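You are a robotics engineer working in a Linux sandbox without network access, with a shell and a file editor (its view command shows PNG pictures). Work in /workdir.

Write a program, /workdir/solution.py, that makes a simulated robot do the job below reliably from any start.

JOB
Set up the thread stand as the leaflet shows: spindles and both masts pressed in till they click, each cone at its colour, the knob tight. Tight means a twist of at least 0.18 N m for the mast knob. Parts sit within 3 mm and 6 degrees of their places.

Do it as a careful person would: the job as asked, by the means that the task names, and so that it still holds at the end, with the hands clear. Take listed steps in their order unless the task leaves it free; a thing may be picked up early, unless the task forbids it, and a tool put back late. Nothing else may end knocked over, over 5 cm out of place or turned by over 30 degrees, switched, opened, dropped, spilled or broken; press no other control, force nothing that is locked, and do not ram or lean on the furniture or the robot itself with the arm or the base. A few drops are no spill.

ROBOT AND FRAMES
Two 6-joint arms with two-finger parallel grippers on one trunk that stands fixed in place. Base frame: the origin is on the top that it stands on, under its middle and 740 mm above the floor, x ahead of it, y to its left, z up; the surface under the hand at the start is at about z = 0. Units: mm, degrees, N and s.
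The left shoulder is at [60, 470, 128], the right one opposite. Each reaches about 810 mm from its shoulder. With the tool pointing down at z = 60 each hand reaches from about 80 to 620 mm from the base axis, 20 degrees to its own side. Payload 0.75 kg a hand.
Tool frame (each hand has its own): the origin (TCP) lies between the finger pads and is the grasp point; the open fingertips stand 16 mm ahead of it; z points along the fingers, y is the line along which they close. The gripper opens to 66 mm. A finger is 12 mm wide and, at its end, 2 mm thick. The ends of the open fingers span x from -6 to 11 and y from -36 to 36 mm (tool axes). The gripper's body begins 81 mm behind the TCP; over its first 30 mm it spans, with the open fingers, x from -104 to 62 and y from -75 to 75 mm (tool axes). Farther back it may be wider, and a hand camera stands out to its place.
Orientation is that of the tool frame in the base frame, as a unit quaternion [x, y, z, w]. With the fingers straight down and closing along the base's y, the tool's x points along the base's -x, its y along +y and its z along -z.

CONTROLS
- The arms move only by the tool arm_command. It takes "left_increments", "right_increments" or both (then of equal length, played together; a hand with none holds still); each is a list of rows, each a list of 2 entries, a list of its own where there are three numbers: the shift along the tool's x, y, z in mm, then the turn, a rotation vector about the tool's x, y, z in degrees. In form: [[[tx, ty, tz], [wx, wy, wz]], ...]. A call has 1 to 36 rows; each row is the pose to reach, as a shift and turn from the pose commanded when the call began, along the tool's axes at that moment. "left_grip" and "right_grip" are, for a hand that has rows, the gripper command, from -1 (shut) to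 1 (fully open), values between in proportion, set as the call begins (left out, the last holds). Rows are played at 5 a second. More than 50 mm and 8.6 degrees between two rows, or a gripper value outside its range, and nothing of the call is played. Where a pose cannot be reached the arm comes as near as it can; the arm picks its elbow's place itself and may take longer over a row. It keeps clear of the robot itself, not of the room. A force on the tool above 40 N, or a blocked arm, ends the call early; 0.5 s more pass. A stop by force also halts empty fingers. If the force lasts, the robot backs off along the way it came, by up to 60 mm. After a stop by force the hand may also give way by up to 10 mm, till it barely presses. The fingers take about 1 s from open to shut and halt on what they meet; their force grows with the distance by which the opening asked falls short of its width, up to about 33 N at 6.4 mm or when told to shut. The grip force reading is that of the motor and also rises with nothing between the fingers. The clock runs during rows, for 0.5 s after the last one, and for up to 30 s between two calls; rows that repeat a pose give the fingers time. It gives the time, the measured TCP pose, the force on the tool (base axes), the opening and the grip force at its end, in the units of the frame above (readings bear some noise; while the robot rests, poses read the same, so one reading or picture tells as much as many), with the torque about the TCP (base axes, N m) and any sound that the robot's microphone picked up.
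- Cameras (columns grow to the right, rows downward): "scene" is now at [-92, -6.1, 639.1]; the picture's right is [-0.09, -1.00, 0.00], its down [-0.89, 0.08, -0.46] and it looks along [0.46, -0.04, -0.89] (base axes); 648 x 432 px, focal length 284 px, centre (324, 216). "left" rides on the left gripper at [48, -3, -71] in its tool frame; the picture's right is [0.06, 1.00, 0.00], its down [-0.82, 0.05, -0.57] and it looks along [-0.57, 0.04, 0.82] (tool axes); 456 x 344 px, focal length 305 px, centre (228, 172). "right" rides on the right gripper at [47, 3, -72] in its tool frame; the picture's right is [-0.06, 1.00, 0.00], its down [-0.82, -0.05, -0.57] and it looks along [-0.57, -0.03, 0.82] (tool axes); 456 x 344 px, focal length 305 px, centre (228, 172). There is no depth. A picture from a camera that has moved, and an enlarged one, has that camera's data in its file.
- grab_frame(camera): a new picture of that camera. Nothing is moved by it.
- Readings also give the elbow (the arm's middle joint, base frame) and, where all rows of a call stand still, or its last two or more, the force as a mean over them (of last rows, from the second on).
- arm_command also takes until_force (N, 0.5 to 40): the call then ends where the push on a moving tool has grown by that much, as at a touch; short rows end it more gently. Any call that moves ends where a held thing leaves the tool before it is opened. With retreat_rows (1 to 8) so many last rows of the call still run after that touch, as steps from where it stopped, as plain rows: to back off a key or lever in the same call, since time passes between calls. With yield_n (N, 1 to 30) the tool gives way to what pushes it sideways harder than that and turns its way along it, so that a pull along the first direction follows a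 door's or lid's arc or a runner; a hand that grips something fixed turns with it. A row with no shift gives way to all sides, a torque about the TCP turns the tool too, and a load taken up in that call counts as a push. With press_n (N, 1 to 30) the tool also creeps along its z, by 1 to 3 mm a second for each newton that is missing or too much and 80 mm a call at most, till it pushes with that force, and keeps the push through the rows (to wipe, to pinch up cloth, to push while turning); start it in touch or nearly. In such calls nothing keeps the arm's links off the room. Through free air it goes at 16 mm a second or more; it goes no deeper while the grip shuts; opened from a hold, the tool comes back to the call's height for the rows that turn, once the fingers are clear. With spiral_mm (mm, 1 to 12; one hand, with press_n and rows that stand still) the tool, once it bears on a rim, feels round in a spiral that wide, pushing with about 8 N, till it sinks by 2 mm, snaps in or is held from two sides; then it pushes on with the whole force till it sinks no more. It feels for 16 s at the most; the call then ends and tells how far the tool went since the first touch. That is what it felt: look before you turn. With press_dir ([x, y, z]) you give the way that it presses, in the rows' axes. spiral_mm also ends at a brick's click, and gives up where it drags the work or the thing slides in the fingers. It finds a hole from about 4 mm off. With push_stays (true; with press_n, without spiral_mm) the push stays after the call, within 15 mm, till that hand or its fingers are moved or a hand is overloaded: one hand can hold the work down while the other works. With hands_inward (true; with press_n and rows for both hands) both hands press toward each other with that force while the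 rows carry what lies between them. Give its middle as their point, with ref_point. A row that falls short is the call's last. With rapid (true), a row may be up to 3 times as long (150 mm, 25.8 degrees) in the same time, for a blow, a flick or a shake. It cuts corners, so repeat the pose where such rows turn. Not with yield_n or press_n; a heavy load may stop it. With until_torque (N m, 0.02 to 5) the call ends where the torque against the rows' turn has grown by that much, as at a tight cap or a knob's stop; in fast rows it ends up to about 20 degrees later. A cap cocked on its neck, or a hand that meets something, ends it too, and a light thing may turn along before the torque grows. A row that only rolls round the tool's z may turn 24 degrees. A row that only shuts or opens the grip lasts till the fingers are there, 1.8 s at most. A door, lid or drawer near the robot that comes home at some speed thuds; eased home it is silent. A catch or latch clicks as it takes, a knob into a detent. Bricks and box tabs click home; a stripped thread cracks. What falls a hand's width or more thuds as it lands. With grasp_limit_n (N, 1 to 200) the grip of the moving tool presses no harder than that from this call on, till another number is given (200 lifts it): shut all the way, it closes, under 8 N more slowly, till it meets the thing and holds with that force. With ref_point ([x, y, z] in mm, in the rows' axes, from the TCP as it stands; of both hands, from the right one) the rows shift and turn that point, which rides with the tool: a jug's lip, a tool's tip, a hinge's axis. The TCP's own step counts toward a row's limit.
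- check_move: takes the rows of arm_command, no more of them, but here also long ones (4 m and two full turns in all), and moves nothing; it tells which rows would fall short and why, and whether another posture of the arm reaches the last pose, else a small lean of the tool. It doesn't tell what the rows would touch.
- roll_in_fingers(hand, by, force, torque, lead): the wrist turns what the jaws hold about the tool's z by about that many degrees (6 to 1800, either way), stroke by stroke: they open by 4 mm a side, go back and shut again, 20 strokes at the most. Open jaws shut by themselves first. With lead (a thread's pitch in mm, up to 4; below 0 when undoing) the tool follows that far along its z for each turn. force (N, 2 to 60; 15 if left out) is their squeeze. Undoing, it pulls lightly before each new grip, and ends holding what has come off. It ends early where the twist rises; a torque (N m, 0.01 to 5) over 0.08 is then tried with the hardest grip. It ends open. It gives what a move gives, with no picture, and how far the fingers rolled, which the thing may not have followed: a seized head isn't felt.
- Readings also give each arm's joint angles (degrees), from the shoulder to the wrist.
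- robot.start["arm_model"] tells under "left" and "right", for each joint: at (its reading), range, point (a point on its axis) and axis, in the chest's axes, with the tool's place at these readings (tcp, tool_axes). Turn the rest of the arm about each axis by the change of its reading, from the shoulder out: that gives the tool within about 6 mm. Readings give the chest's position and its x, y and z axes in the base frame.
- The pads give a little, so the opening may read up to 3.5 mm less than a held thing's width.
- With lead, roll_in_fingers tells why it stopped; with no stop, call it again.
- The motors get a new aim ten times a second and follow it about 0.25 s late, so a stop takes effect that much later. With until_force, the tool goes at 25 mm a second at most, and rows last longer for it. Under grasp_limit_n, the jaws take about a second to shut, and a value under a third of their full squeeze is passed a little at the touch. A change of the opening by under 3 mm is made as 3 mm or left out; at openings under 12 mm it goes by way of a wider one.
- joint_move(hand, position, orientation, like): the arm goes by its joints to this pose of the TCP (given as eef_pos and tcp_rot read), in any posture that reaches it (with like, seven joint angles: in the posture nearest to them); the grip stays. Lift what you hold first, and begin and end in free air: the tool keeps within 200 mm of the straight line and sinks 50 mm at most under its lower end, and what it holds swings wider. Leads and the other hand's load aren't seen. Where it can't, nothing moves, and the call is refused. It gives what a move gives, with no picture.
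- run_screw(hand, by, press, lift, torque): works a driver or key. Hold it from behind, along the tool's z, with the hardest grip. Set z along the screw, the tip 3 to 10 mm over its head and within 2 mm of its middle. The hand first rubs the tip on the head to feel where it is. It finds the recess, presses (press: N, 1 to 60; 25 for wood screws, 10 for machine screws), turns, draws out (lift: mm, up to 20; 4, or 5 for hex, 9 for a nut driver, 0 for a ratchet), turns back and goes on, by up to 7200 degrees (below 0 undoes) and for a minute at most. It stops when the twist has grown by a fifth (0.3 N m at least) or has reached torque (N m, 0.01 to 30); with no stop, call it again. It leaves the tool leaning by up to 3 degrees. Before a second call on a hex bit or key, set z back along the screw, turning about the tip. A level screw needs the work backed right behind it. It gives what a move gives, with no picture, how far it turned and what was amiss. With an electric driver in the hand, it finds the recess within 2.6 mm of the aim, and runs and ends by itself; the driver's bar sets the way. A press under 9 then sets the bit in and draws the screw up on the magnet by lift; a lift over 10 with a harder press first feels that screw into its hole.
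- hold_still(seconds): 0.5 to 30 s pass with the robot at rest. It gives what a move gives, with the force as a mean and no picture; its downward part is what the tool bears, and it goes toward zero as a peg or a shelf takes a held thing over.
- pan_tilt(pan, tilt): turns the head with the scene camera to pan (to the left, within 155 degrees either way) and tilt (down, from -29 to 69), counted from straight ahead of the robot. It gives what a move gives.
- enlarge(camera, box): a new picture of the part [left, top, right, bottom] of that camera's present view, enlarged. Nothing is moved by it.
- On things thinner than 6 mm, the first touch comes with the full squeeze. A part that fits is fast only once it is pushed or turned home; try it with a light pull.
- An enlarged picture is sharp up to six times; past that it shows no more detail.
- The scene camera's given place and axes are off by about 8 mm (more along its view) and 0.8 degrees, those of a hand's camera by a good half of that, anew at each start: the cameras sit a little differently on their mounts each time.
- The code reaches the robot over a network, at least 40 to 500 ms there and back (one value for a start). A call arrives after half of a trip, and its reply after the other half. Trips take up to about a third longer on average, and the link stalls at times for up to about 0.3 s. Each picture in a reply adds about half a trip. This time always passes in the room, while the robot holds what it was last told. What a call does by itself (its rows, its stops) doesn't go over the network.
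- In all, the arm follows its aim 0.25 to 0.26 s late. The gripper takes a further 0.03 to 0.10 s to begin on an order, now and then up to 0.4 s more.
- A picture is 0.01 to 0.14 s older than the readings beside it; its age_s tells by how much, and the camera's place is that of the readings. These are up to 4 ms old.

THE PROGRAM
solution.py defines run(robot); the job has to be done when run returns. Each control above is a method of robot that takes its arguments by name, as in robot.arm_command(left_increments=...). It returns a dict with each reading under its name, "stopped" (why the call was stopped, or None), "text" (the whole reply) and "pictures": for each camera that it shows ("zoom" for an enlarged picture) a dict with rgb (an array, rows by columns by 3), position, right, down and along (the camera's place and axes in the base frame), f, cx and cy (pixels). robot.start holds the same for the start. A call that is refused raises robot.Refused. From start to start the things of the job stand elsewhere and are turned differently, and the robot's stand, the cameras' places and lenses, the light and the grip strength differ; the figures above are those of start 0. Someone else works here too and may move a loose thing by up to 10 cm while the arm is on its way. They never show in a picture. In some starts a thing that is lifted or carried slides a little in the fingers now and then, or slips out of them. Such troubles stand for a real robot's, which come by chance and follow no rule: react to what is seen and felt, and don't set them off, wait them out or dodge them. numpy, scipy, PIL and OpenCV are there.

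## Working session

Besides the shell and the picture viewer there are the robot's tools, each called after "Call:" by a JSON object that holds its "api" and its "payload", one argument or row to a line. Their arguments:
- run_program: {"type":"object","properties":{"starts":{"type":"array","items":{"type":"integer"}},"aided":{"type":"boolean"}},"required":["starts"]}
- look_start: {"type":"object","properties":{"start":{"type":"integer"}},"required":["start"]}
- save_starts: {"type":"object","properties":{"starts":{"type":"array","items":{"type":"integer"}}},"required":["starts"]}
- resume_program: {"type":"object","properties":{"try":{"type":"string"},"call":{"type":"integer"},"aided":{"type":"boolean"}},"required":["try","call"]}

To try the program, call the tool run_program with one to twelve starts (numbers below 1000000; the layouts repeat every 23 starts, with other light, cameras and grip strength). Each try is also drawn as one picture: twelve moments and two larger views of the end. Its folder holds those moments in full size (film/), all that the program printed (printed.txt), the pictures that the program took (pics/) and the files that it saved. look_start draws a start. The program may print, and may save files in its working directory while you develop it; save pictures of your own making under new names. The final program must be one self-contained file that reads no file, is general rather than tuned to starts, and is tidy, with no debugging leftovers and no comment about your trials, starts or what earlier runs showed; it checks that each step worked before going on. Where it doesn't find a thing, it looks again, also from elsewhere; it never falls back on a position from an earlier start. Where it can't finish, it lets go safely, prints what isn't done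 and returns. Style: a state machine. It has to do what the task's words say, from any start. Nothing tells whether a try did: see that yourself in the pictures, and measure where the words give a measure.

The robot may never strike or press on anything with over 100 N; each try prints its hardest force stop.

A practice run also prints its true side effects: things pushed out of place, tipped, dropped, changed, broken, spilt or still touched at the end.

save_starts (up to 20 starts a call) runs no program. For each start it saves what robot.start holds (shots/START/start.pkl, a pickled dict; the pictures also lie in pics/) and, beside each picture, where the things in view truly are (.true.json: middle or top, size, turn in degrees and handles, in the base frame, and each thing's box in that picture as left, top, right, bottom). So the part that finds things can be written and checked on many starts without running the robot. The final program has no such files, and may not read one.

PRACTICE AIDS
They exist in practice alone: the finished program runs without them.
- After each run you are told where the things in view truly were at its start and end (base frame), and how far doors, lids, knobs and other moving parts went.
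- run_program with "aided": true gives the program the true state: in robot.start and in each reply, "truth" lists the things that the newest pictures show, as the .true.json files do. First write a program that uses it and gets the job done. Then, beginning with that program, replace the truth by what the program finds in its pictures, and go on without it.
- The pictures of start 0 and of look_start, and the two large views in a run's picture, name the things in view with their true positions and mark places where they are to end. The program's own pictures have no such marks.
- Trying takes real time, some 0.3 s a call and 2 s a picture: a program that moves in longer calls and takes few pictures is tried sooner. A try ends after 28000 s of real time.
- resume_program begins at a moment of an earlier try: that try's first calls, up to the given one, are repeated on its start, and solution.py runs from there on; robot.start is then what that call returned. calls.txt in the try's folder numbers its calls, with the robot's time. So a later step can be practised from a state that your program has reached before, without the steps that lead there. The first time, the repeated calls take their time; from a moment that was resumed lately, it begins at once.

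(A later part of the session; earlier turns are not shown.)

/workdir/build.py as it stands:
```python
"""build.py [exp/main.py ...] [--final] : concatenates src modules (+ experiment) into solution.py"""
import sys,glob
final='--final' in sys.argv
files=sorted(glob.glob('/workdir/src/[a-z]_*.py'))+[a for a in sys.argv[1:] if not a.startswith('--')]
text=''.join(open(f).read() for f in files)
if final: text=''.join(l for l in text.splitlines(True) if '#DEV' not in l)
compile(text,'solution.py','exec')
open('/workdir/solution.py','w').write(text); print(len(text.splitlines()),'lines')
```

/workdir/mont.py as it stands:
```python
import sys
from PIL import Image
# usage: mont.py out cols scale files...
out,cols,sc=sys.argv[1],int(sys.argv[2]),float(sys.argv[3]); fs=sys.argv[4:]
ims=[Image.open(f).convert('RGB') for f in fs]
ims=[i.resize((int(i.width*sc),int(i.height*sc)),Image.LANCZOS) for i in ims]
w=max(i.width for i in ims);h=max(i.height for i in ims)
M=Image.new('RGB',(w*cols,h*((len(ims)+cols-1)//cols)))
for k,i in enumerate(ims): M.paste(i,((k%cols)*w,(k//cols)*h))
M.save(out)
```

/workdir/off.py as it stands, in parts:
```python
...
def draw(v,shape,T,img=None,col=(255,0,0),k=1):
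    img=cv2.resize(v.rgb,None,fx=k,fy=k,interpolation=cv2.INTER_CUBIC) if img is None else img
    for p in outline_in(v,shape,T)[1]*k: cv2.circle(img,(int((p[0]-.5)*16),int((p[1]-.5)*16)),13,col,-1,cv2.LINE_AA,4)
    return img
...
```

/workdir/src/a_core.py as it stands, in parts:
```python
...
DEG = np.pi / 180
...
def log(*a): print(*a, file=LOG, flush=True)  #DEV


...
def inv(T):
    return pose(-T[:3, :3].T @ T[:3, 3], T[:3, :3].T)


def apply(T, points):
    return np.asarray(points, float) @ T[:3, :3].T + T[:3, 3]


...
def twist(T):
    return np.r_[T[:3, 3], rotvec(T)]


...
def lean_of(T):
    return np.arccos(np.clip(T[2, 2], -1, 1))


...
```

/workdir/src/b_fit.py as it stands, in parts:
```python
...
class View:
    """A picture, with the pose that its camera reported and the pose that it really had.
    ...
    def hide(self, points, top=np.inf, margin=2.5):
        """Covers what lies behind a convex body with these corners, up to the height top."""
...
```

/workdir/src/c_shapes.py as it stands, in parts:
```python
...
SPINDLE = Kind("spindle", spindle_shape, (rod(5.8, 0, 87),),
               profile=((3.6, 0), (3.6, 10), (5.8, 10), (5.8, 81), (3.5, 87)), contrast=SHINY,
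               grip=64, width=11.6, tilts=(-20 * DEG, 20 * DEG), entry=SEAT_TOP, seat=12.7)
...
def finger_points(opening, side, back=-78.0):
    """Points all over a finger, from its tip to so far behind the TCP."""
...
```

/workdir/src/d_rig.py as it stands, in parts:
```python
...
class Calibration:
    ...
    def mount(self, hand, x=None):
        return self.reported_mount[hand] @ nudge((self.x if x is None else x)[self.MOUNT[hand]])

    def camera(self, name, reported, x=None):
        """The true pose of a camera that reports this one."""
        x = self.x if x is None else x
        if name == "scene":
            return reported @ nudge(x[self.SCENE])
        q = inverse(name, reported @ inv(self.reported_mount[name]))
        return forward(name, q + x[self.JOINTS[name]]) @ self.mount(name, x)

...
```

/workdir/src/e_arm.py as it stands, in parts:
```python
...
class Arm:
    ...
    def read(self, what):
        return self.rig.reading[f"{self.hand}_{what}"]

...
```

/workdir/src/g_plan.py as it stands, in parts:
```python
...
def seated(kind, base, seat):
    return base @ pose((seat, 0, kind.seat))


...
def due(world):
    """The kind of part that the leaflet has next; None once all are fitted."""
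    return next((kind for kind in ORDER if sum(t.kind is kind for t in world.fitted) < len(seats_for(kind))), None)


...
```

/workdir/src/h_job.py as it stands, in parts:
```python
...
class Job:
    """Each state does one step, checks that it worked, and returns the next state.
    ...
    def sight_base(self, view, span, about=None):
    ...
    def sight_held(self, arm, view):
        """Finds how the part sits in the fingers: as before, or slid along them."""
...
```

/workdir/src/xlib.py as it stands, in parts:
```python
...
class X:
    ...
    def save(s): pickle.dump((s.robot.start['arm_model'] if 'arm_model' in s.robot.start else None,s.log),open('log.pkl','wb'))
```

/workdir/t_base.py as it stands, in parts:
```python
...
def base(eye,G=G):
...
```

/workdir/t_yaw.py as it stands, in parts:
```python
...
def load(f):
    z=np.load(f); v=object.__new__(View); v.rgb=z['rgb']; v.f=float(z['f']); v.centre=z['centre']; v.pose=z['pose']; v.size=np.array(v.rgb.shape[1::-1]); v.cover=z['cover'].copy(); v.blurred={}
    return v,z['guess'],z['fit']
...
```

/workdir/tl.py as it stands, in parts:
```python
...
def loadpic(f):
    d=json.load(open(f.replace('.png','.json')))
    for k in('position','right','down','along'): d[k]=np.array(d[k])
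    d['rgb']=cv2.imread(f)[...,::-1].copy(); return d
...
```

View /workdir/runs/073_start222/film.png

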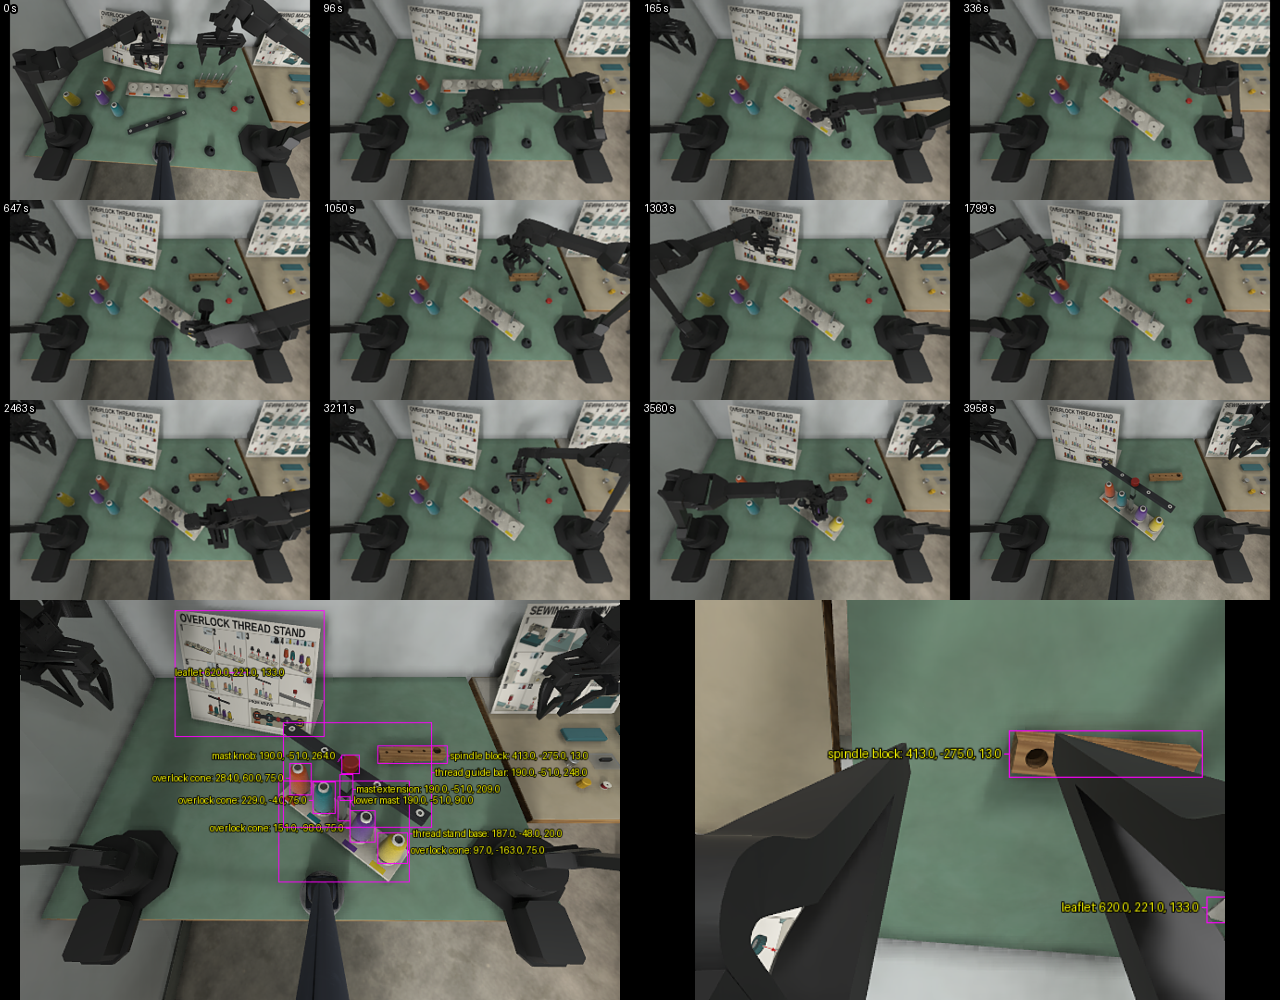

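```bash
cd /workdir && P=runs/073_start222/pics; ls $P | grep -v json | sort -n | sed 's/.png//;s/_right/r/;s/_left/l/;s/_zoom/z/' | sed -n '40,130p' | tr '\n' ' '
```

```text
127r 130r 132r 136l 146l 148z 149z 150z 152z 153z 154z 156l 159l 161l 165r 167r 171r 173r 175r 182r 192r 203r 205r 212r 221r 234r 236r 243r 254r 268r 270r 279r 290r 304r 320r 331r 350z 351z 352z 353z 354z 355z 357r 359r 363z 364z 365z 366z 367z 368z 369z 370z 371z 372z 373z 374z 377r 379r 381r 383r 385r 388r 390r 392r 394r 397r 399r 401r 403r 405r 407r 411r 414l 416l 419l 423r 425r 427r 429r 431r 434r 436r 438r 440r 442r 444r 446r 449r 451r 455l 457l 
```

```bash
cd /workdir && P=runs/073_start222/pics; python3 mont.py view/m.png 4 0.75 $P/{243,254,268,270,279,290,304,320,331,357,359,377}_right.png
```

```text
(no output)
```

View /workdir/view/m.png

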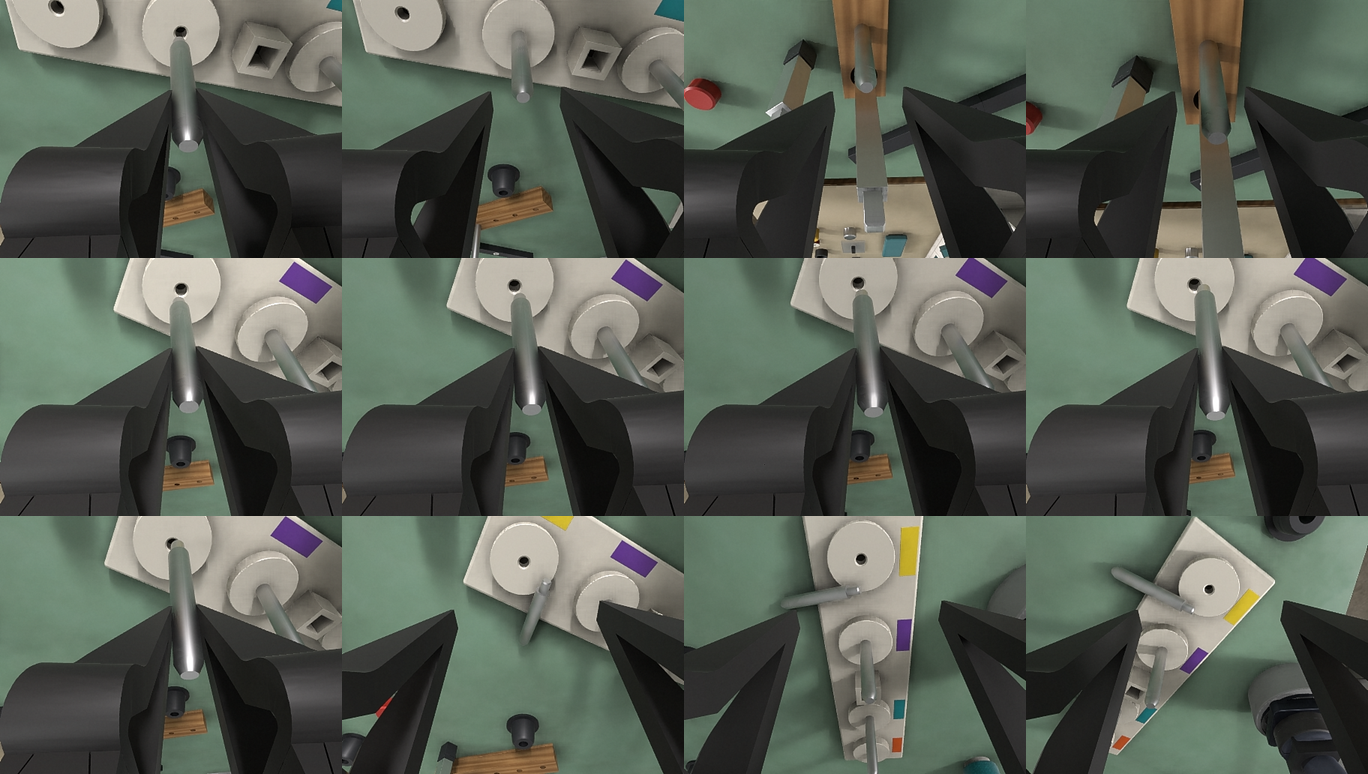

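```bash
cd /workdir && cat > exp/short2.py <<'E'


_choose = Job.choose
def choose(self):
    return self.finish if due(self.world) is not SPINDLE and all(t.home for t in self.world.fitted) else _choose(self)
Job.choose = choose
Job.hunt = lambda self: None
Job.inspect = lambda self: None
E
python3 build.py exp/short2.py; cat src/i_dev.py
```

```text
2777 lines
import os, pickle  #DEV
TRACE = []  #DEV
KINDS = {k.name: k for k in ORDER + (BASE, RACK)}  #DEV
class _P(pickle.Pickler):  #DEV
    def persistent_id(self, o): return ("kind", o.name) if isinstance(o, Kind) else ("obj", type(o).__name__, o.__dict__, id(o)) if type(o).__name__ in ("Thing", "World", "Carry", "Pull", "Calibration") else None  #DEV
class _U(pickle.Unpickler):  #DEV
    memo_ = None  #DEV
    def persistent_load(self, p):  #DEV
        if p[0] == "kind": return KINDS[p[1]]  #DEV
        self.memo_ = self.memo_ or {}  #DEV
        if p[3] not in self.memo_: o = object.__new__(globals()[p[1]]); o.__dict__.update(p[2]); self.memo_[p[3]] = o  #DEV
        return self.memo_[p[3]]  #DEV
def dump(job, state):  #DEV
    n = getattr(job.rig, "calls", 0); log("== #%d %s t=%.0f" % (n, state.__name__, job.rig.reading["time"]))  #DEV
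    if state.__name__ in ("choose", "make_room", "calibrate"): return  #DEV
    os.makedirs("st", exist_ok=True); pickle.dump(TRACE, open("trace.pkl", "wb"))  #DEV
    d = {k: v for k, v in job.__dict__.items() if k not in ("rig", "overview", "complete", "head_poses")}  #DEV
    with open("st/%04d.pkl" % n, "wb") as f: _P(f).dump((state.__name__, d, job.rig.calibration, {h: a.aim for h, a in job.rig.arms.items()}, n))  #DEV
def resume(robot):  #DEV
    if not os.path.exists("/workdir/resume.pkl") or robot.start["time"] == 0: return False  #DEV
    Calibration.__init__ = lambda *a: None; job = Job(robot)  #DEV
    name, d, job.rig.calibration, aims, job.rig.calls = _U(open("/workdir/resume.pkl", "rb")).load()  #DEV
    job.__dict__.update(d)  #DEV
    for h in HANDS: job.rig.arms[h].aim = aims[h]  #DEV
    job.run(getattr(job, name)); return True  #DEV
def note(tag, view, shape, guess, fit):  #DEV
    d = twist(inv(guess) @ fit.pose) / np.r_[1, 1, 1, DEG, DEG, DEG]  #DEV
    log("   #%d %s q=%.2f n=%d" % (view.number, tag, fit.quality, fit.count), "d", d.round(1), "at", fit.pose[:3, 3].round(1))  #DEV
    if LOG is None: return  #DEV
    os.makedirs("dbg", exist_ok=True); img = view.rgb.copy()  #DEV
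    img[view.cover > 0] //= np.array([1, 1, 2], "u1")  #DEV
    for T, col in ((guess, (0, 255, 255)), (fit.pose, (255, 0, 0))):  #DEV
        for p in outline_in(view, shape, T)[1]: cv2.circle(img, (int((p[0] - .5) * 16), int((p[1] - .5) * 16)), 13, col, -1, cv2.LINE_AA, 4)  #DEV
    cv2.putText(img, "%d %s %.2f" % (view.number, tag, fit.quality), (4, 16), 0, .55, (255, 255, 0), 1)  #DEV
    cv2.imwrite("dbg/%04d_%s.jpg" % (view.number, tag), img[..., ::-1])  #DEV
    np.savez_compressed("dbg/%04d_%s.npz" % (view.number, tag), pose=view.pose, cover=view.cover, guess=guess, fit=fit.pose, rgb=view.rgb, f=view.f, centre=view.centre)  #DEV
```

Call:
{"api": "run_program", "payload": {
  "starts": [222]
}}

```text
start 222: the program ran to its end; ended at 459 s after 231 calls; force stops 0; side effects: none; picture: runs/074_start222/film.png
truly, at the start (base frame, mm): thread stand base middle [350.0, 52.0, 20.0], turned -90.0 degrees; cone holder middle [560.0, -91.0, 16.0], turned -152.0 degrees; overlock cone middle [347.0, 336.0, 48.0], turned -83.0 degrees; cone holder middle [331.0, -212.0, 16.0], turned 44.0 degrees; overlock cone middle [191.0, 249.0, 48.0], turned -32.0 degrees; cone holder middle [22.0, -218.0, 16.0], turned 47.0 degrees; overlock cone middle [257.0, 348.0, 48.0], turned -163.0 degrees; cone holder middle [315.0, -481.0, 16.0], turned -147.0 degrees; overlock cone middle [238.0, 511.0, 48.0], turned 124.0 degrees; thread guide bar middle [149.0, 34.0, 7.0], turned -66.0 degrees; spindle middle [410.0, -197.0, 59.0], turned -88.0 degrees; spindle middle [412.0, -235.0, 59.0], turned -88.0 degrees; spindle middle [413.0, -273.0, 59.0], turned -88.0 degrees; spindle middle [415.0, -311.0, 59.0], turned -88.0 degrees; lower mast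 middle [416.0, -351.0, 83.0], turned -88.0 degrees; mast extension middle [359.0, -339.0, 58.0], turned -57.0 degrees
truly, at the end (base frame, mm): thread stand base middle [188.0, -46.0, 20.0], turned -130.0 degrees; cone holder middle [560.0, -91.0, 16.0], turned -152.0 degrees; overlock cone middle [347.0, 336.0, 48.0], turned -83.0 degrees; cone holder middle [331.0, -212.0, 16.0], turned 44.0 degrees; overlock cone middle [191.0, 249.0, 48.0], turned -32.0 degrees; cone holder middle [22.0, -218.0, 16.0], turned 47.0 degrees; overlock cone middle [257.0, 348.0, 48.0], turned -163.0 degrees; cone holder middle [315.0, -481.0, 16.0], turned -147.0 degrees; overlock cone middle [238.0, 511.0, 48.0], turned 124.0 degrees; thread guide bar middle [539.0, -411.0, 7.0], turned -149.0 degrees; spindle middle [284.0, 63.0, 56.0], turned -115.0 degrees; spindle middle [229.0, -2.0, 56.0], turned -58.0 degrees; spindle middle [152.0, -94.0, 56.0], turned -41.0 degrees; spindle middle [97.0, -159.0, 56.0], turned -10.0 degrees; lower mast middle [415.0, -351.0, 83.0], turned -88.0 degrees; mast extension middle [359.0, -339.0, 58.0], turned -57.0 degrees
Not done: 4 x cone holder, 4 x cone, 1 x lower mast, 1 x mast extension, 1 x guide bar, 1 x knob
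```

```bash
cd /workdir && grep -n "== #\|spindle\|held\|base q" runs/074_start222/log.txt | tail -42 | cut -c1-170; ls runs/074_start222/st | tail -8 | tr '\n' ' '; sed -n 245,335p runs/073_start222/calls.txt | awk '{printf "%s:%s:%s ", $1,$2,substr($4,1,4)} END{print ""}'
```

```text
156:press spindle right
165:== #144 choose t=288
166:== #144 pick t=288
167:pick spindle [ 416.5  -240.05   15.  ] lean 0 to -60.0 [236.92  -6.04  12.7 ] lean 0 right tilt 10 10 cost 0.1
168:   #146 spindle q=0.77 n=43 d [ 1.7 -0.6  0.3  0.   0.1  0. ] at [ 416.9 -241.8   15.3]
170:   #148 spindle q=0.79 n=43 d [ 0.  -0.3  0.3  0.1  0.   0. ] at [ 416.7 -242.    15.7]
174:      held [-0.03 -0.27  1.53 -0.1   0.02  0.08]
176:== #152 place t=304
177:   #154 held_spindle q=0.68 n=31 d [ 0.1  0.2 -0.8  0.2 -0.8  0. ] at [235.4  -5.8  45.2]
178:   #154 base q=0.83 n=96 d [-0.4  0.3  0.   0.   0.  -0.1] at [198.  -51.2   0. ]
185:   #162 placed_spindle q=0.75 n=43 d [ 0.3 -0.1  0.4 -0.1 -0.2  0. ] at [237.7  -6.2  13.1]
186:== #162 choose t=321
187:== #162 press t=321
188:press spindle right
197:== #171 choose t=340
198:== #171 pick t=340
199:pick spindle [ 417.66 -280.11   15.  ] lean 0 to 60.0 [158.48 -96.37  12.7 ] lean 0 right tilt 10 10 cost 0.1
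200:   #174 spindle q=0.83 n=47 d [ 0.5 -0.5  0.3 -0.   0.1  0. ] at [ 417.3 -280.7   15.3]
202:   #176 spindle q=0.76 n=42 d [-0.5 -0.2  0.6  0.   0.   0. ] at [ 417.  -280.4   16. ]
206:      held [ 0.64 -0.31 -0.27  0.2  -0.06 -0.39]
208:== #180 place t=358
209:   #182 held_spindle q=0.73 n=33 d [-0.2  0.4  0.   0.3  0.  -0. ] at [158.7 -96.2  45.2]
210:   #182 base q=0.87 n=112 d [0.  0.3 0.  0.  0.  0. ] at [198.1 -51.4   0. ]
217:   #190 placed_spindle q=0.81 n=45 d [ 0.1  0.2  0.6  0.  -0.4 -0. ] at [158.9 -96.4  13.3]
218:== #190 choose t=376
219:== #190 press t=376
220:press spindle right
231:== #201 choose t=398
232:== #201 pick t=398
233:pick spindle [ 418.02 -318.46   15.  ] lean 0 to 145.0 [ 102.79 -160.6    12.7 ] lean 0 right tilt 10 10 cost 0.2
234:   #204 spindle q=0.79 n=44 d [-0.  -0.1  0.4 -0.   0.1  0. ] at [ 417.9 -318.5   15.4]
236:   #206 spindle q=0.69 n=40 d [-0.3  0.3  0.5  0.   0.1 -0. ] at [ 418.3 -318.2   16. ]
240:      held [-1.65  1.47  2.06  0.35  0.14  0.09]
242:== #210 place t=417
243:   #212 held_spindle q=0.72 n=33 d [-0.8  0.4  0.   0.4  0.5  0. ] at [ 103.5 -159.    47.1]
244:   #212 base q=0.94 n=97 d [0.6 0.  0.  0.  0.  0. ] at [197.8 -51.8   0. ]
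251:   #220 placed_spindle q=0.80 n=45 d [ 1.   0.6  0.1  0.1 -0.4 -0. ] at [ 103.6 -160.7   12.8]
252:== #220 choose t=435
253:== #220 press t=435
254:press spindle right
264:== #230 choose t=455
265:== #230 finish t=455
0162.pkl 0171.pkl 0180.pkl 0190.pkl 0201.pkl 0210.pkl 0220.pkl 0230.pkl 245:495.7:arm_ 246:496.9:arm_ 247:498.2:arm_ 248:499.4:arm_ 249:500.7:arm_ 250:502.5:arm_ 251:502.7:grab 252:504.7:arm_ 253:506.0:arm_ 254:507.2:arm_ 255:508.5:arm_ 256:509.7:arm_ 257:511.0:arm_ 258:512.2:arm_ 259:513.5:arm_ 260:514.7:arm_ 261:515.9:arm_ 262:517.2:arm_ 263:519.0:arm_ 264:519.2:grab 265:521.2:arm_ 266:522.5:arm_ 267:523.8:arm_ 268:525.0:arm_ 269:526.2:arm_ 270:527.5:arm_ 271:528.7:arm_ 272:530.0:arm_ 273:531.2:arm_ 274:532.5:arm_ 275:533.7:arm_ 276:535.0:arm_ 277:536.2:arm_ 278:537.4:arm_ 279:539.3:arm_ 280:539.4:grab 281:541.6:arm_ 282:542.8:arm_ 283:544.1:arm_ 284:545.3:arm_ 285:546.6:arm_ 286:547.8:arm_ 287:549.1:arm_ 288:550.3:arm_ 289:552.1:arm_ 290:552.3:grab 291:554.4:arm_ 292:555.6:arm_ 293:556.9:arm_ 294:558.1:arm_ 295:559.4:arm_ 296:560.6:arm_ 297:561.9:arm_ 298:563.1:arm_ 299:564.4:arm_ 300:565.6:arm_ 301:566.9:arm_ 302:568.7:arm_ 303:570.1:arm_ 304:572.1:arm_ 305:573.5:arm_ 306:575.4:arm_ 307:579.3:arm_ 308:579.4:enla 309:579.6:enla 310:579.9:enla 311:580.1:enla 312:580.3:enla 313:580.5:enla 314:587.4:arm_ 315:587.5:grab 316:591.4:arm_ 317:591.5:grab 318:593.1:arm_ 319:594.5:arm_ 320:598.8:arm_ 321:599.0:enla 322:599.2:enla 323:599.4:enla 324:599.6:enla 325:599.9:enla 326:600.1:enla 327:602.9:enla 328:603.1:enla 329:603.3:enla 330:603.6:enla 331:603.8:enla 332:604.0:enla 333:611.1:arm_ 334:611.2:grab 335:614.2:arm_ 
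```

```bash
cd /workdir && sed -n '/^class Arm/,$p' src/e_arm.py
```

```text
class Arm:
    """Moves a hand to true poses, allowing for its joints' offsets, sag and friction."""

    STIFFNESS = np.array([200, 350, 350, 100, 150, 50]) * 1000.0    # of the joints, N mm per radian
    STICK = np.array([0.04, 0.12, 0.12, 0.15, 0.12, 0.15]) * DEG    # a joint is not reversed for less
    TOUCH = 5.5                                                     # a greater force is no noise

    def __init__(self, rig, hand):
        self.rig, self.hand, self.joints = rig, hand, (None, None)
        self.resync(0)

    def read(self, what):
        return self.rig.reading[f"{self.hand}_{what}"]

    def read_joints(self):
        """The joint angles that agree best with both the joints' readings and the tool's."""
        if self.joints[0] is not self.rig.reading:
            q = np.delete(self.read("joint angles"), 2) * DEG * ((-1, 1, 1, -1, 1, -1) if self.hand == "left" else 1)
            weights = 1 / np.repeat([0.08, 0.06 * DEG], 3)
            J = jacobian(self.hand, q) * weights[:, None]
            misfit = difference(read_pose(self.rig.reading, self.hand), forward(self.hand, q)) * weights
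            self.joints = self.rig.reading, q + np.linalg.solve(J.T @ J + np.eye(6) / (0.03 * DEG) ** 2, J.T @ misfit)
        return self.joints[1]

    def pose(self):
        return forward(self.hand, self.read_joints() + self.rig.calibration.offsets(self.hand))

    def opening(self):
        return self.read("gripper_width")

    def force(self):
        return np.array(self.read("wrist_force"))

    def touches(self):
        return norm(self.force()) > self.TOUCH

    def look(self, spare=0.0):
        """The hand camera's view with the fingers covered, but for so much more between them."""
        view = self.rig.view(self.rig.call("grab_frame", camera=self.hand)["pictures"][self.hand], self.hand)
        for side in (-1, 1):
            view.hide(apply(self.pose(), finger_points(self.opening() + spare, side, back=-60)), margin=1.0)
        return view

    def hide_in(self, view):
        corner, elbow, wrist, T = links(self.hand, inverse(self.hand, self.pose()))
        joints = [SHOULDER[self.hand], corner, elbow, wrist]
        for ends in zip(joints, joints[1:]):
            view.hide(np.vstack([end + skin(rod(45, -40, 40)) for end in ends]))
        view.hide(apply(T, hand_points(66)), margin=12)

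    def trailing(self):
        """For each joint, how far (-1 to 1) the aim has gone into the friction's dead band."""
        q = self.read_joints()
        sag, band = joint_friction(self.hand, q)
        return np.clip((self.aim - q - sag) / band, -1, 1)

    def aims(self, poses):
        """The joint aims that make the hand pass through these poses, and the last trailing."""
        q, trailing, aims = self.read_joints(), self.trailing(), []
        for T in poses:
            wanted = inverse(self.hand, T)
            if wanted is None:
                raise Setback("a pose is out of reach")
            wanted = wanted - self.rig.calibration.offsets(self.hand)
            way = np.sign(wanted - q)
            moves = np.abs(wanted - q) > self.STICK * (1 - trailing * way) / 2
            q, trailing = np.where(moves, wanted, q), np.where(moves, way, trailing)
            sag, band = joint_friction(self.hand, q)
            aims.append(q + sag + band * trailing)
        return aims, trailing

    def lead(self, force):
        """How far the aim has to lead the joints for the hand to push with this force."""
        return force @ jacobian(self.hand, self.read_joints())[:3] / self.STIFFNESS

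    def command(self, aims, opening=None, **options):
        """Plays joint aims in one call; tells why it was stopped, if it was."""
        to_start = inv(forward(self.hand, self.aim))
        rows = [twist(to_start @ forward(self.hand, aim)) for aim in aims]
        options[self.hand + "_increments"] = [[r[:3].tolist(), (r[3:] / DEG).tolist()] for r in rows]
        if opening is not None:
            options[self.hand + "_grip"] = float(np.clip(opening / 33 - 1, -1, 1))
        stopped = self.rig.call("arm_command", **options)["stopped"]
        TRACE.append((self.hand, self.aim, np.array(aims), self.read_joints(), self.read("wrist_force") + self.read("moment"), stopped, self.opening(), self.rig.calls))  #DEV
        self.aim = self.read_joints() if stopped else aims[-1]
        return stopped

    def play(self, aims, opening=None):
        """Plays any number of joint aims, with more between them where a step is too long for a row."""
        rows = [self.aim]
        for aim in aims:
            step = twist(inv(forward(self.hand, rows[-1])) @ forward(self.hand, aim))
            n = int(max(norm(step[:3]) / 46, norm(step[3:]) / (8 * DEG))) + 1
            rows += list(np.linspace(rows[-1], aim, n + 1)[1:])
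        for some in np.array_split(rows[1:] + rows[-1:], (len(rows) + 35) // 36):
            stopped = self.command(some, opening)
            if stopped:
                raise Setback(f"the {self.hand} arm was stopped: {stopped}")

    def resync(self, trailing):
        q = self.read_joints()
        sag, band = joint_friction(self.hand, q)
        self.aim = q + sag + band * trailing

    def glide(self, *route, step=15.0, opening=None):
        """Goes through the poses of a route in straight lines."""
        self.follow([T for A, B in zip((self.pose(), *route), route) for T in straight(A, B, step)], opening)
        if step < 15: log("      glide", self.pose()[:3, 3] - route[-1][:3, 3], (rotvec(self.pose() @ inv(route[-1])) / DEG).round(1), "z %.1f" % route[-1][2, 3], self.read("wrist_force"))  #DEV

    def swing(self, T, opening=None):
        """Goes to T with every joint turning evenly."""
        count = int(effort(self.pose(), T) / 30) + 2
        joints = np.linspace(inverse(self.hand, self.pose()), inverse(self.hand, T), count)
        self.follow([forward(self.hand, q) for q in joints[1:]], opening)

    def follow(self, poses, opening=None):
        before = self.read_joints()
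        aims, trailing = self.aims(poses)
        self.play(aims, opening)
        if not self.touches():
            went_along = (self.read_joints() - before) * trailing > 0.05 * DEG
            self.resync(np.where(went_along, trailing, self.trailing()))

    def ease(self, T, hops, back=UP):
        """Comes to T from one side in hops, each of which corrects the error of the one before."""
        for hop in hops:
            self.glide(shifted(T, back * hop), step=6)

    def settle(self, T, within=1.2):
        """Corrects what is left of the error at T, unless the hand touches something."""
        for allowed in np.array([1, 1, 1, 2, 2]) * within:
            if norm(difference(self.pose(), T)[:3] * (1, 1, 0.7)) > allowed and not self.touches():
                self.glide(T, step=6)

    def feel_down(self, most):
        """Goes down in short hops until the hand touches something."""
        start = self.pose()
        for depth in np.arange(2, most + 1, 2):
            if not self.touches():
                self.glide(shifted(start, -UP * depth), step=6)

    def relax(self):
        """Takes the push off the hand where it stands."""
        q = self.read_joints()
        self.play(np.linspace(self.aim, q + joint_friction(self.hand, q)[0], 4)[1:])

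    def bear_down(self, force):
        """Leans on what the hand holds, by this much more than the joints' friction takes up."""
        q, lead = self.read_joints(), self.lead(-UP * force)
        sag, band = joint_friction(self.hand, q)
        self.play(np.linspace(self.aim, q + sag + lead + band * np.clip(lead / (0.1 * DEG), -1, 1), 3)[1:])
        log("      bear", self.pose()[:3, 3], self.read("wrist_force"))  #DEV

    def set_opening(self, opening):
        self.play([self.aim] * 3, opening)
        log("      opening", opening, self.opening(), self.read("gripper_force"))  #DEV
        return self.opening()

    def press(self, forces=(12, 18, 23, 27, 31, 34, 36, 38, 39)):
        """Pushes down harder and harder until there is a click; tells whether there was."""
        clicks, start = self.rig.clicks, self.pose()
        for force in forces:
            strayed = (self.pose() - start)[:3, 3]
            wanted = (self.force() - UP * force) * (0.4, 0.4, 1) - strayed * (1, 1, 0)
            aims = np.linspace(self.aim, self.aim + self.lead(wanted), 5)[[1, 2, 3, 4, 4, 4]]
            stopped = self.command(aims)
            log("      press", force, self.pose()[:3, 3] - start[:3, 3], "F", self.read("wrist_force"))  #DEV
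            if stopped or self.rig.clicks > clicks or norm(self.pose()[:3, 3] - start[:3, 3]) > 14:
                break
        self.relax()
        return self.rig.clicks > clicks

    def haul(self, poses, force):
        """Passes through poses against about this force, leaning in by as much more as the hand lags.

        It ends early when what it holds begins to work out of the fingers.
        """
        aims, lean, opening = self.aims(poses)[0], self.lead(force), self.opening()
        for i in range(0, len(poses), 3):
            if self.opening() < opening - 0.5:
                break
            self.play([aim + lean for aim in aims[i:i + 3]])
            lean += 0.7 * (inverse(self.hand, poses[i:i + 3][-1]) - inverse(self.hand, self.pose()))
            log("      haul", self.pose()[:3, 3] - poses[i:i + 3][-1][:3, 3], lean / DEG, self.read("wrist_force"), self.opening())  #DEV
        self.relax()

    def roll(self, to, step, **options):
        """Turns the last joint alone; tells why it was stopped, if it was."""
        end = np.r_[self.aim[:5], to]
        stopped = self.command(np.linspace(self.aim, end, int(abs(to - self.aim[5]) / step) + 2)[1:], **options)
        self.aim = np.r_[end[:5], self.aim[5]]
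        log("      roll", (self.read_joints()[5] / DEG).round(1), "lag %.1f" % ((self.aim[5] - self.read_joints()[5]) / DEG), self.pose()[:3, 3], "F", self.read("wrist_force"), "M", self.read("moment"), self.opening())  #DEV
        return stopped

    def wring(self, torque):
        """Turns the last joint on in small steps until it twists this hard; tells how hard it does in the end."""
        twists, end = [], min(self.aim[5] + 18 * DEG, JOINT_HIGH[5] - 2 * DEG)
        for angle in np.arange(self.aim[5], end, 0.6 * DEG)[1:]:
            self.roll(angle, DEG)
            twists.append(self.read("moment")[2])
            if twists[-1] >= torque:
                return twists[-1]
        return np.mean(twists[-4:])
```

```bash
cd /workdir && cat > t_222.py <<'E'
import off,sys
from off import *
off.LOG=None
name,d,cal,aims,n=_U(open('runs/074_start222/st/0210.pkl','rb')).load()
w,carry,held0=d['world'],d['carry'],d['held']
class A:
    def __init__(s,T): s.T=T
    def pose(s): return s.T
job=object.__new__(Job); job.world,job.carry,job.held=w,carry,held0
off.note=lambda tag,view,shape,g,f: print('   ',tag,'q %.2f n %d'%(f.quality,f.count),(twist(inv(g)@f.pose)/np.r_[1,1,1,DEG,DEG,DEG]).round(1))
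tiles=[]
for run,nums in (('074_start222',[int(sys.argv[1])]),('073_start222',[279,290,304,320,331])):
  job.held=held0
  for n in nums:
    v=View(loadpic(f'runs/{run}/pics/{n}_right.png'),'right'); v.pose=cal.camera('right',v.reported)
    T=v.pose@inv(cal.mount('right'))
    for side in (-1,1): v.hide(apply(T,finger_points(10.5+6,side,back=-60)),margin=1.0)
    print(run,n,'tool',T[:3,3].round(1),'lean %.1f'%(np.arccos(-T[2,2])/DEG))
    job.sight_held(A(T),v); job.sight_base(v,3)
    P=T@job.held; G=seated(SPINDLE,w.base.pose,carry.seat)
    print('    tip-hole',(P[:3,3]-G[:3,3]).round(1),'in tool',(T[:3,:3].T@((P[:3,3]-G[:3,3])*(1,1,0))).round(1),'lean %.1f'%(lean_of(P)/DEG),'held',(twist(inv(held0)@job.held)/np.r_[1,1,1,DEG,DEG,DEG]).round(1))
    v.cover[:]=-np.inf
    tiles.append(draw(v,base_shape,w.base.pose,draw(v,spindle_shape,P,k=3),(0,0,255),k=3)[:690,510:950])
save('view/m.png',tiles,3)
E
ls runs/074_start222/pics | grep right.png | sort -n | tail -4; python3 t_222.py $(ls runs/074_start222/pics | grep right.png | sort -n | tail -2 | head -1 | cut -d_ -f1)
```

```text
241_right.png
243_right.png
249_right.png
258_right.pngTraceback (most recent call last):
  File "/workdir/t_222.py", line 4, in <module>
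    name,d,cal,aims,n=_U(open('runs/074_start222/st/0210.pkl','rb')).load()
                      ^^
NameError: name '_U' is not defined
```

View /workdir/view/m.png

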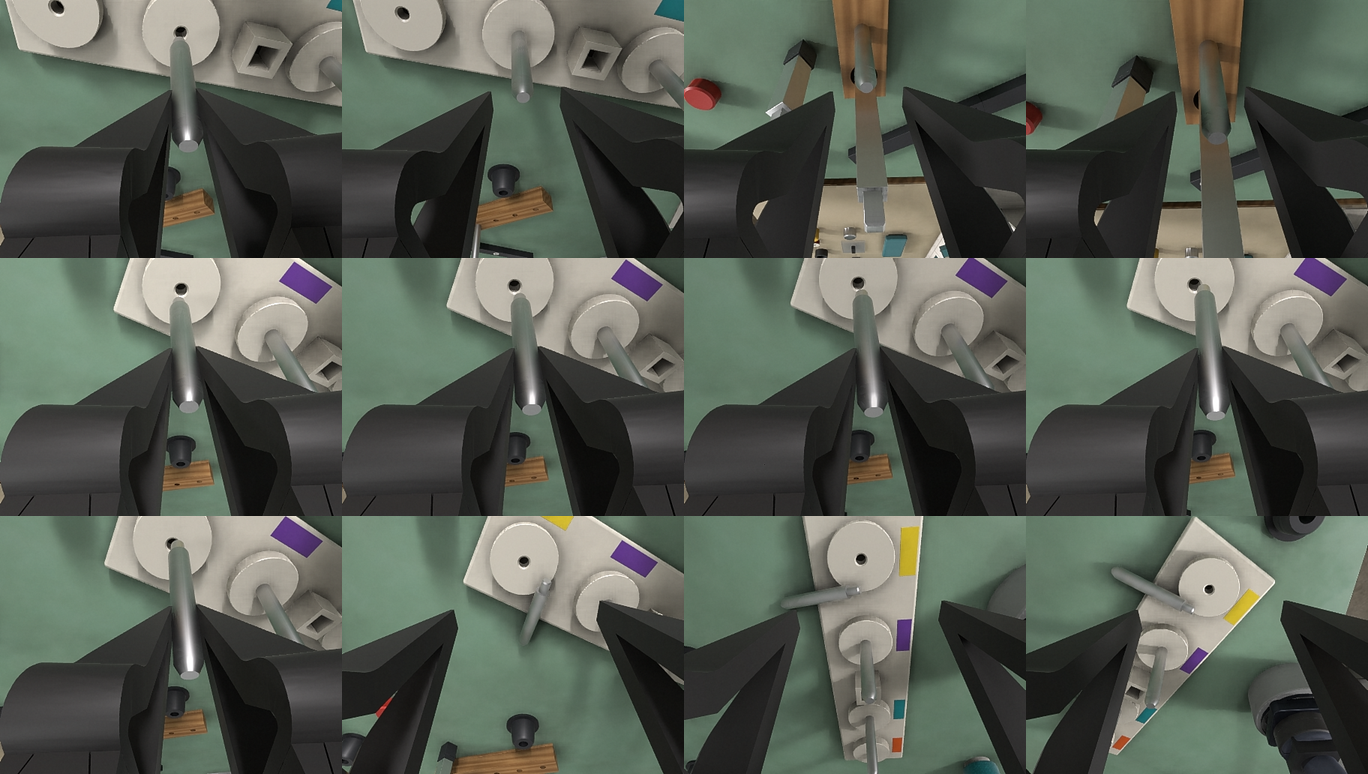

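```bash
cd /workdir && sed -i 's/=_U(/=off._U(/' t_222.py && python3 t_222.py 249
```

```text
074_start222 249 tool [ 106.3 -159.5  118.1] lean 10.1
    held_spindle q 0.72 n 33 [-0.6  0.4  0.2  0.5  0.5 -0. ]
    base q 0.87 n 96 [0.6 0.  0.  0.  0.  0. ]
    tip-hole [ 0.9  2.1 34.4] in tool [-0.5  2.2  0.1] lean 0.4 held [-0.6  0.4  0.2  0.5  0.5 -0. ]
073_start222 279 tool [ 102.8 -165.5  118.2] lean 9.8
    held_spindle q 0.74 n 33 [ 0.8 -0.4  0.1 -0.2 -0.6  0. ]
    base q 0.87 n 94 [2.6 1.  0.  0.  0.  0.3]
    tip-hole [-1.3 -1.9 34.4] in tool [ 0.9 -2.2 -0.1] lean 0.8 held [ 0.8 -0.4  0.1 -0.2 -0.6  0. ]
073_start222 290 tool [ 104.3 -162.1  120.2] lean 10.6
    held_spindle q 0.73 n 33 [-2.5 -0.5  0.5 -0.5  2.3  0. ]
    base q 0.84 n 96 [-0.   0.   0.   0.   0.   0.1]
    tip-hole [-1.3  3.  36.7] in tool [ 1.7  2.8 -0.3] lean 1.1 held [-1.7 -0.9  0.5 -0.7  1.6 -0. ]
073_start222 304 tool [ 104.8 -163.4  121.1] lean 11.0
    held_spindle q 0.75 n 34 [-2.5 -0.1  0.5 -0.   2.2  0. ]
    base q 0.86 n 102 [-0.   0.1  0.   0.   0.  -0. ]
    tip-hole [-2.8  1.9 38.1] in tool [ 3.   1.3 -0.6] lean 2.9 held [-4.2 -0.9  1.1 -0.7  3.9 -0. ]
073_start222 320 tool [ 104.6 -160.2  117.9] lean 11.8
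    held_spindle q 0.60 n 28 [-0.3 -0.   0.9  0.   0.7 -0. ]
    base q 0.87 n 107 [ 0.2 -0.2  0.   0.   0.   0.1]
    tip-hole [-2.1  5.8 35.9] in tool [ 3.1  5.3 -0.5] lean 2.9 held [-4.5 -0.9  2.1 -0.7  4.6 -0. ]
073_start222 331 tool [ 101.6 -161.2  118.4] lean 12.5
    held_spindle q 0.59 n 27 [-0.2 -0.1  0.4 -0.   0.3  0. ]
    base q 0.83 n 96 [-0.3 -0.1  0.   0.   0.  -0. ]
    tip-hole [-4.6  3.6 36.7] in tool [ 5.   2.8 -1.1] lean 2.4 held [-4.6 -1.   2.5 -0.7  4.9 -0. ]
```

View /workdir/view/m.png

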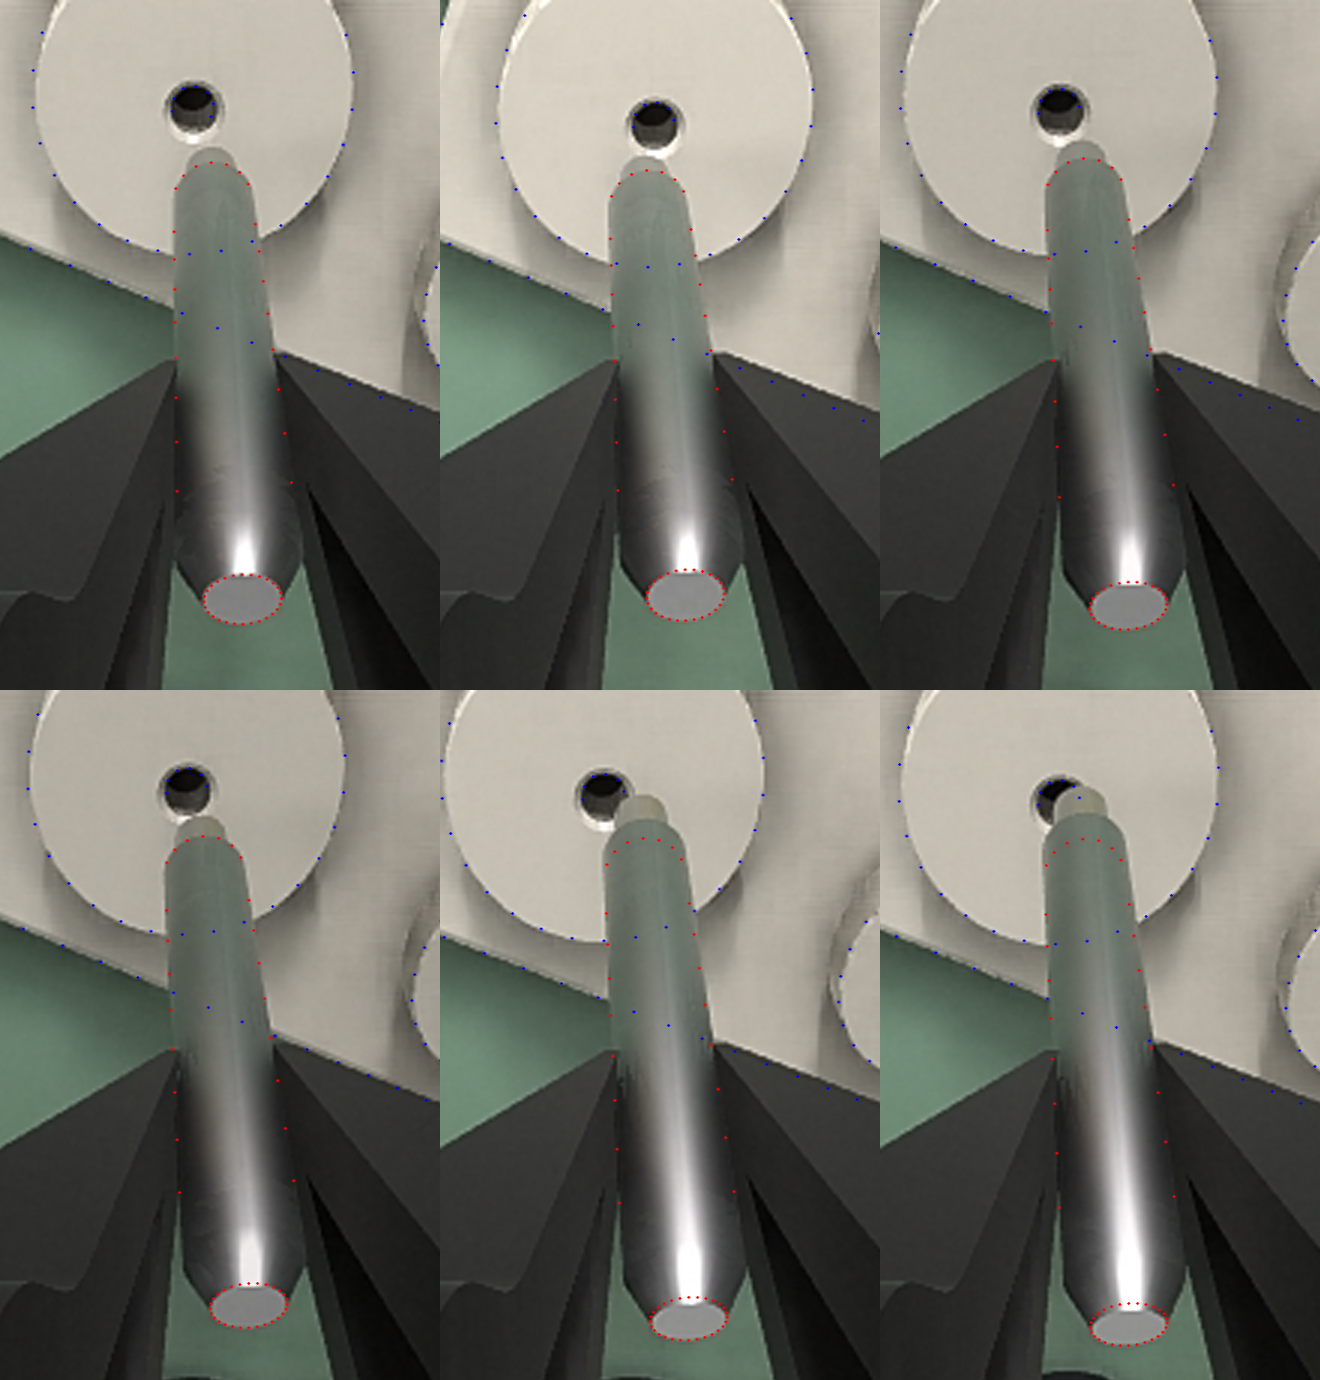

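```bash
cd /workdir && cat > t_retry.py <<'E'
import glob,re,collections
C=collections.Counter(); ex=[]
for f in sorted(glob.glob('runs/0[4-7]*/log.txt')):
    if int(f[5:8])<46: continue
    blocks=re.split(r'(?m)^== ',open(f).read())
    for b in blocks:
        if not re.match(r'#\d+ place',b): continue
        h=re.findall(r'held_(\w+) q=([\d.]+)',b)
        if not h: continue
        k=h[0][0]; n=len(h); sb='SETBACK' in b
        C[k,n,sb]+=1
        if k=='spindle' and n>1: ex.append((f[5:-8],b.split()[0],n,sb,[x[1] for x in h]))
print(sorted(C.items()))
for e in ex: print(*e)
E
python3 t_retry.py | cut -c1-1500 | tail -40
```

```text
[(('bar', 1, False), 88), (('bar', 2, False), 1), (('cone', 1, False), 229), (('cone', 2, False), 1), (('extension', 1, False), 54), (('holder', 1, False), 213), (('holder', 1, True), 1), (('knob', 1, False), 42), (('knob', 2, False), 13), (('knob', 4, False), 1), (('knob', 5, True), 5), (('mast', 1, False), 49), (('mast', 2, False), 2), (('spindle', 1, False), 214), (('spindle', 2, False), 5), (('spindle', 5, True), 2)]
050_start143 #93 2 False ['0.90', '0.87']
050_start148 #207 2 False ['0.84', '0.87']
053_start152 #148 2 False ['0.71', '0.69']
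056_start164 #135 2 False ['0.80', '0.78']
064_start187 #162 2 False ['0.56', '0.70']
071_start205 #185 5 True ['0.61', '0.71', '0.69', '0.67', '0.71']
071_start205 #256 5 True ['0.65', '0.65', '0.48', '0.40', '0.15']
```

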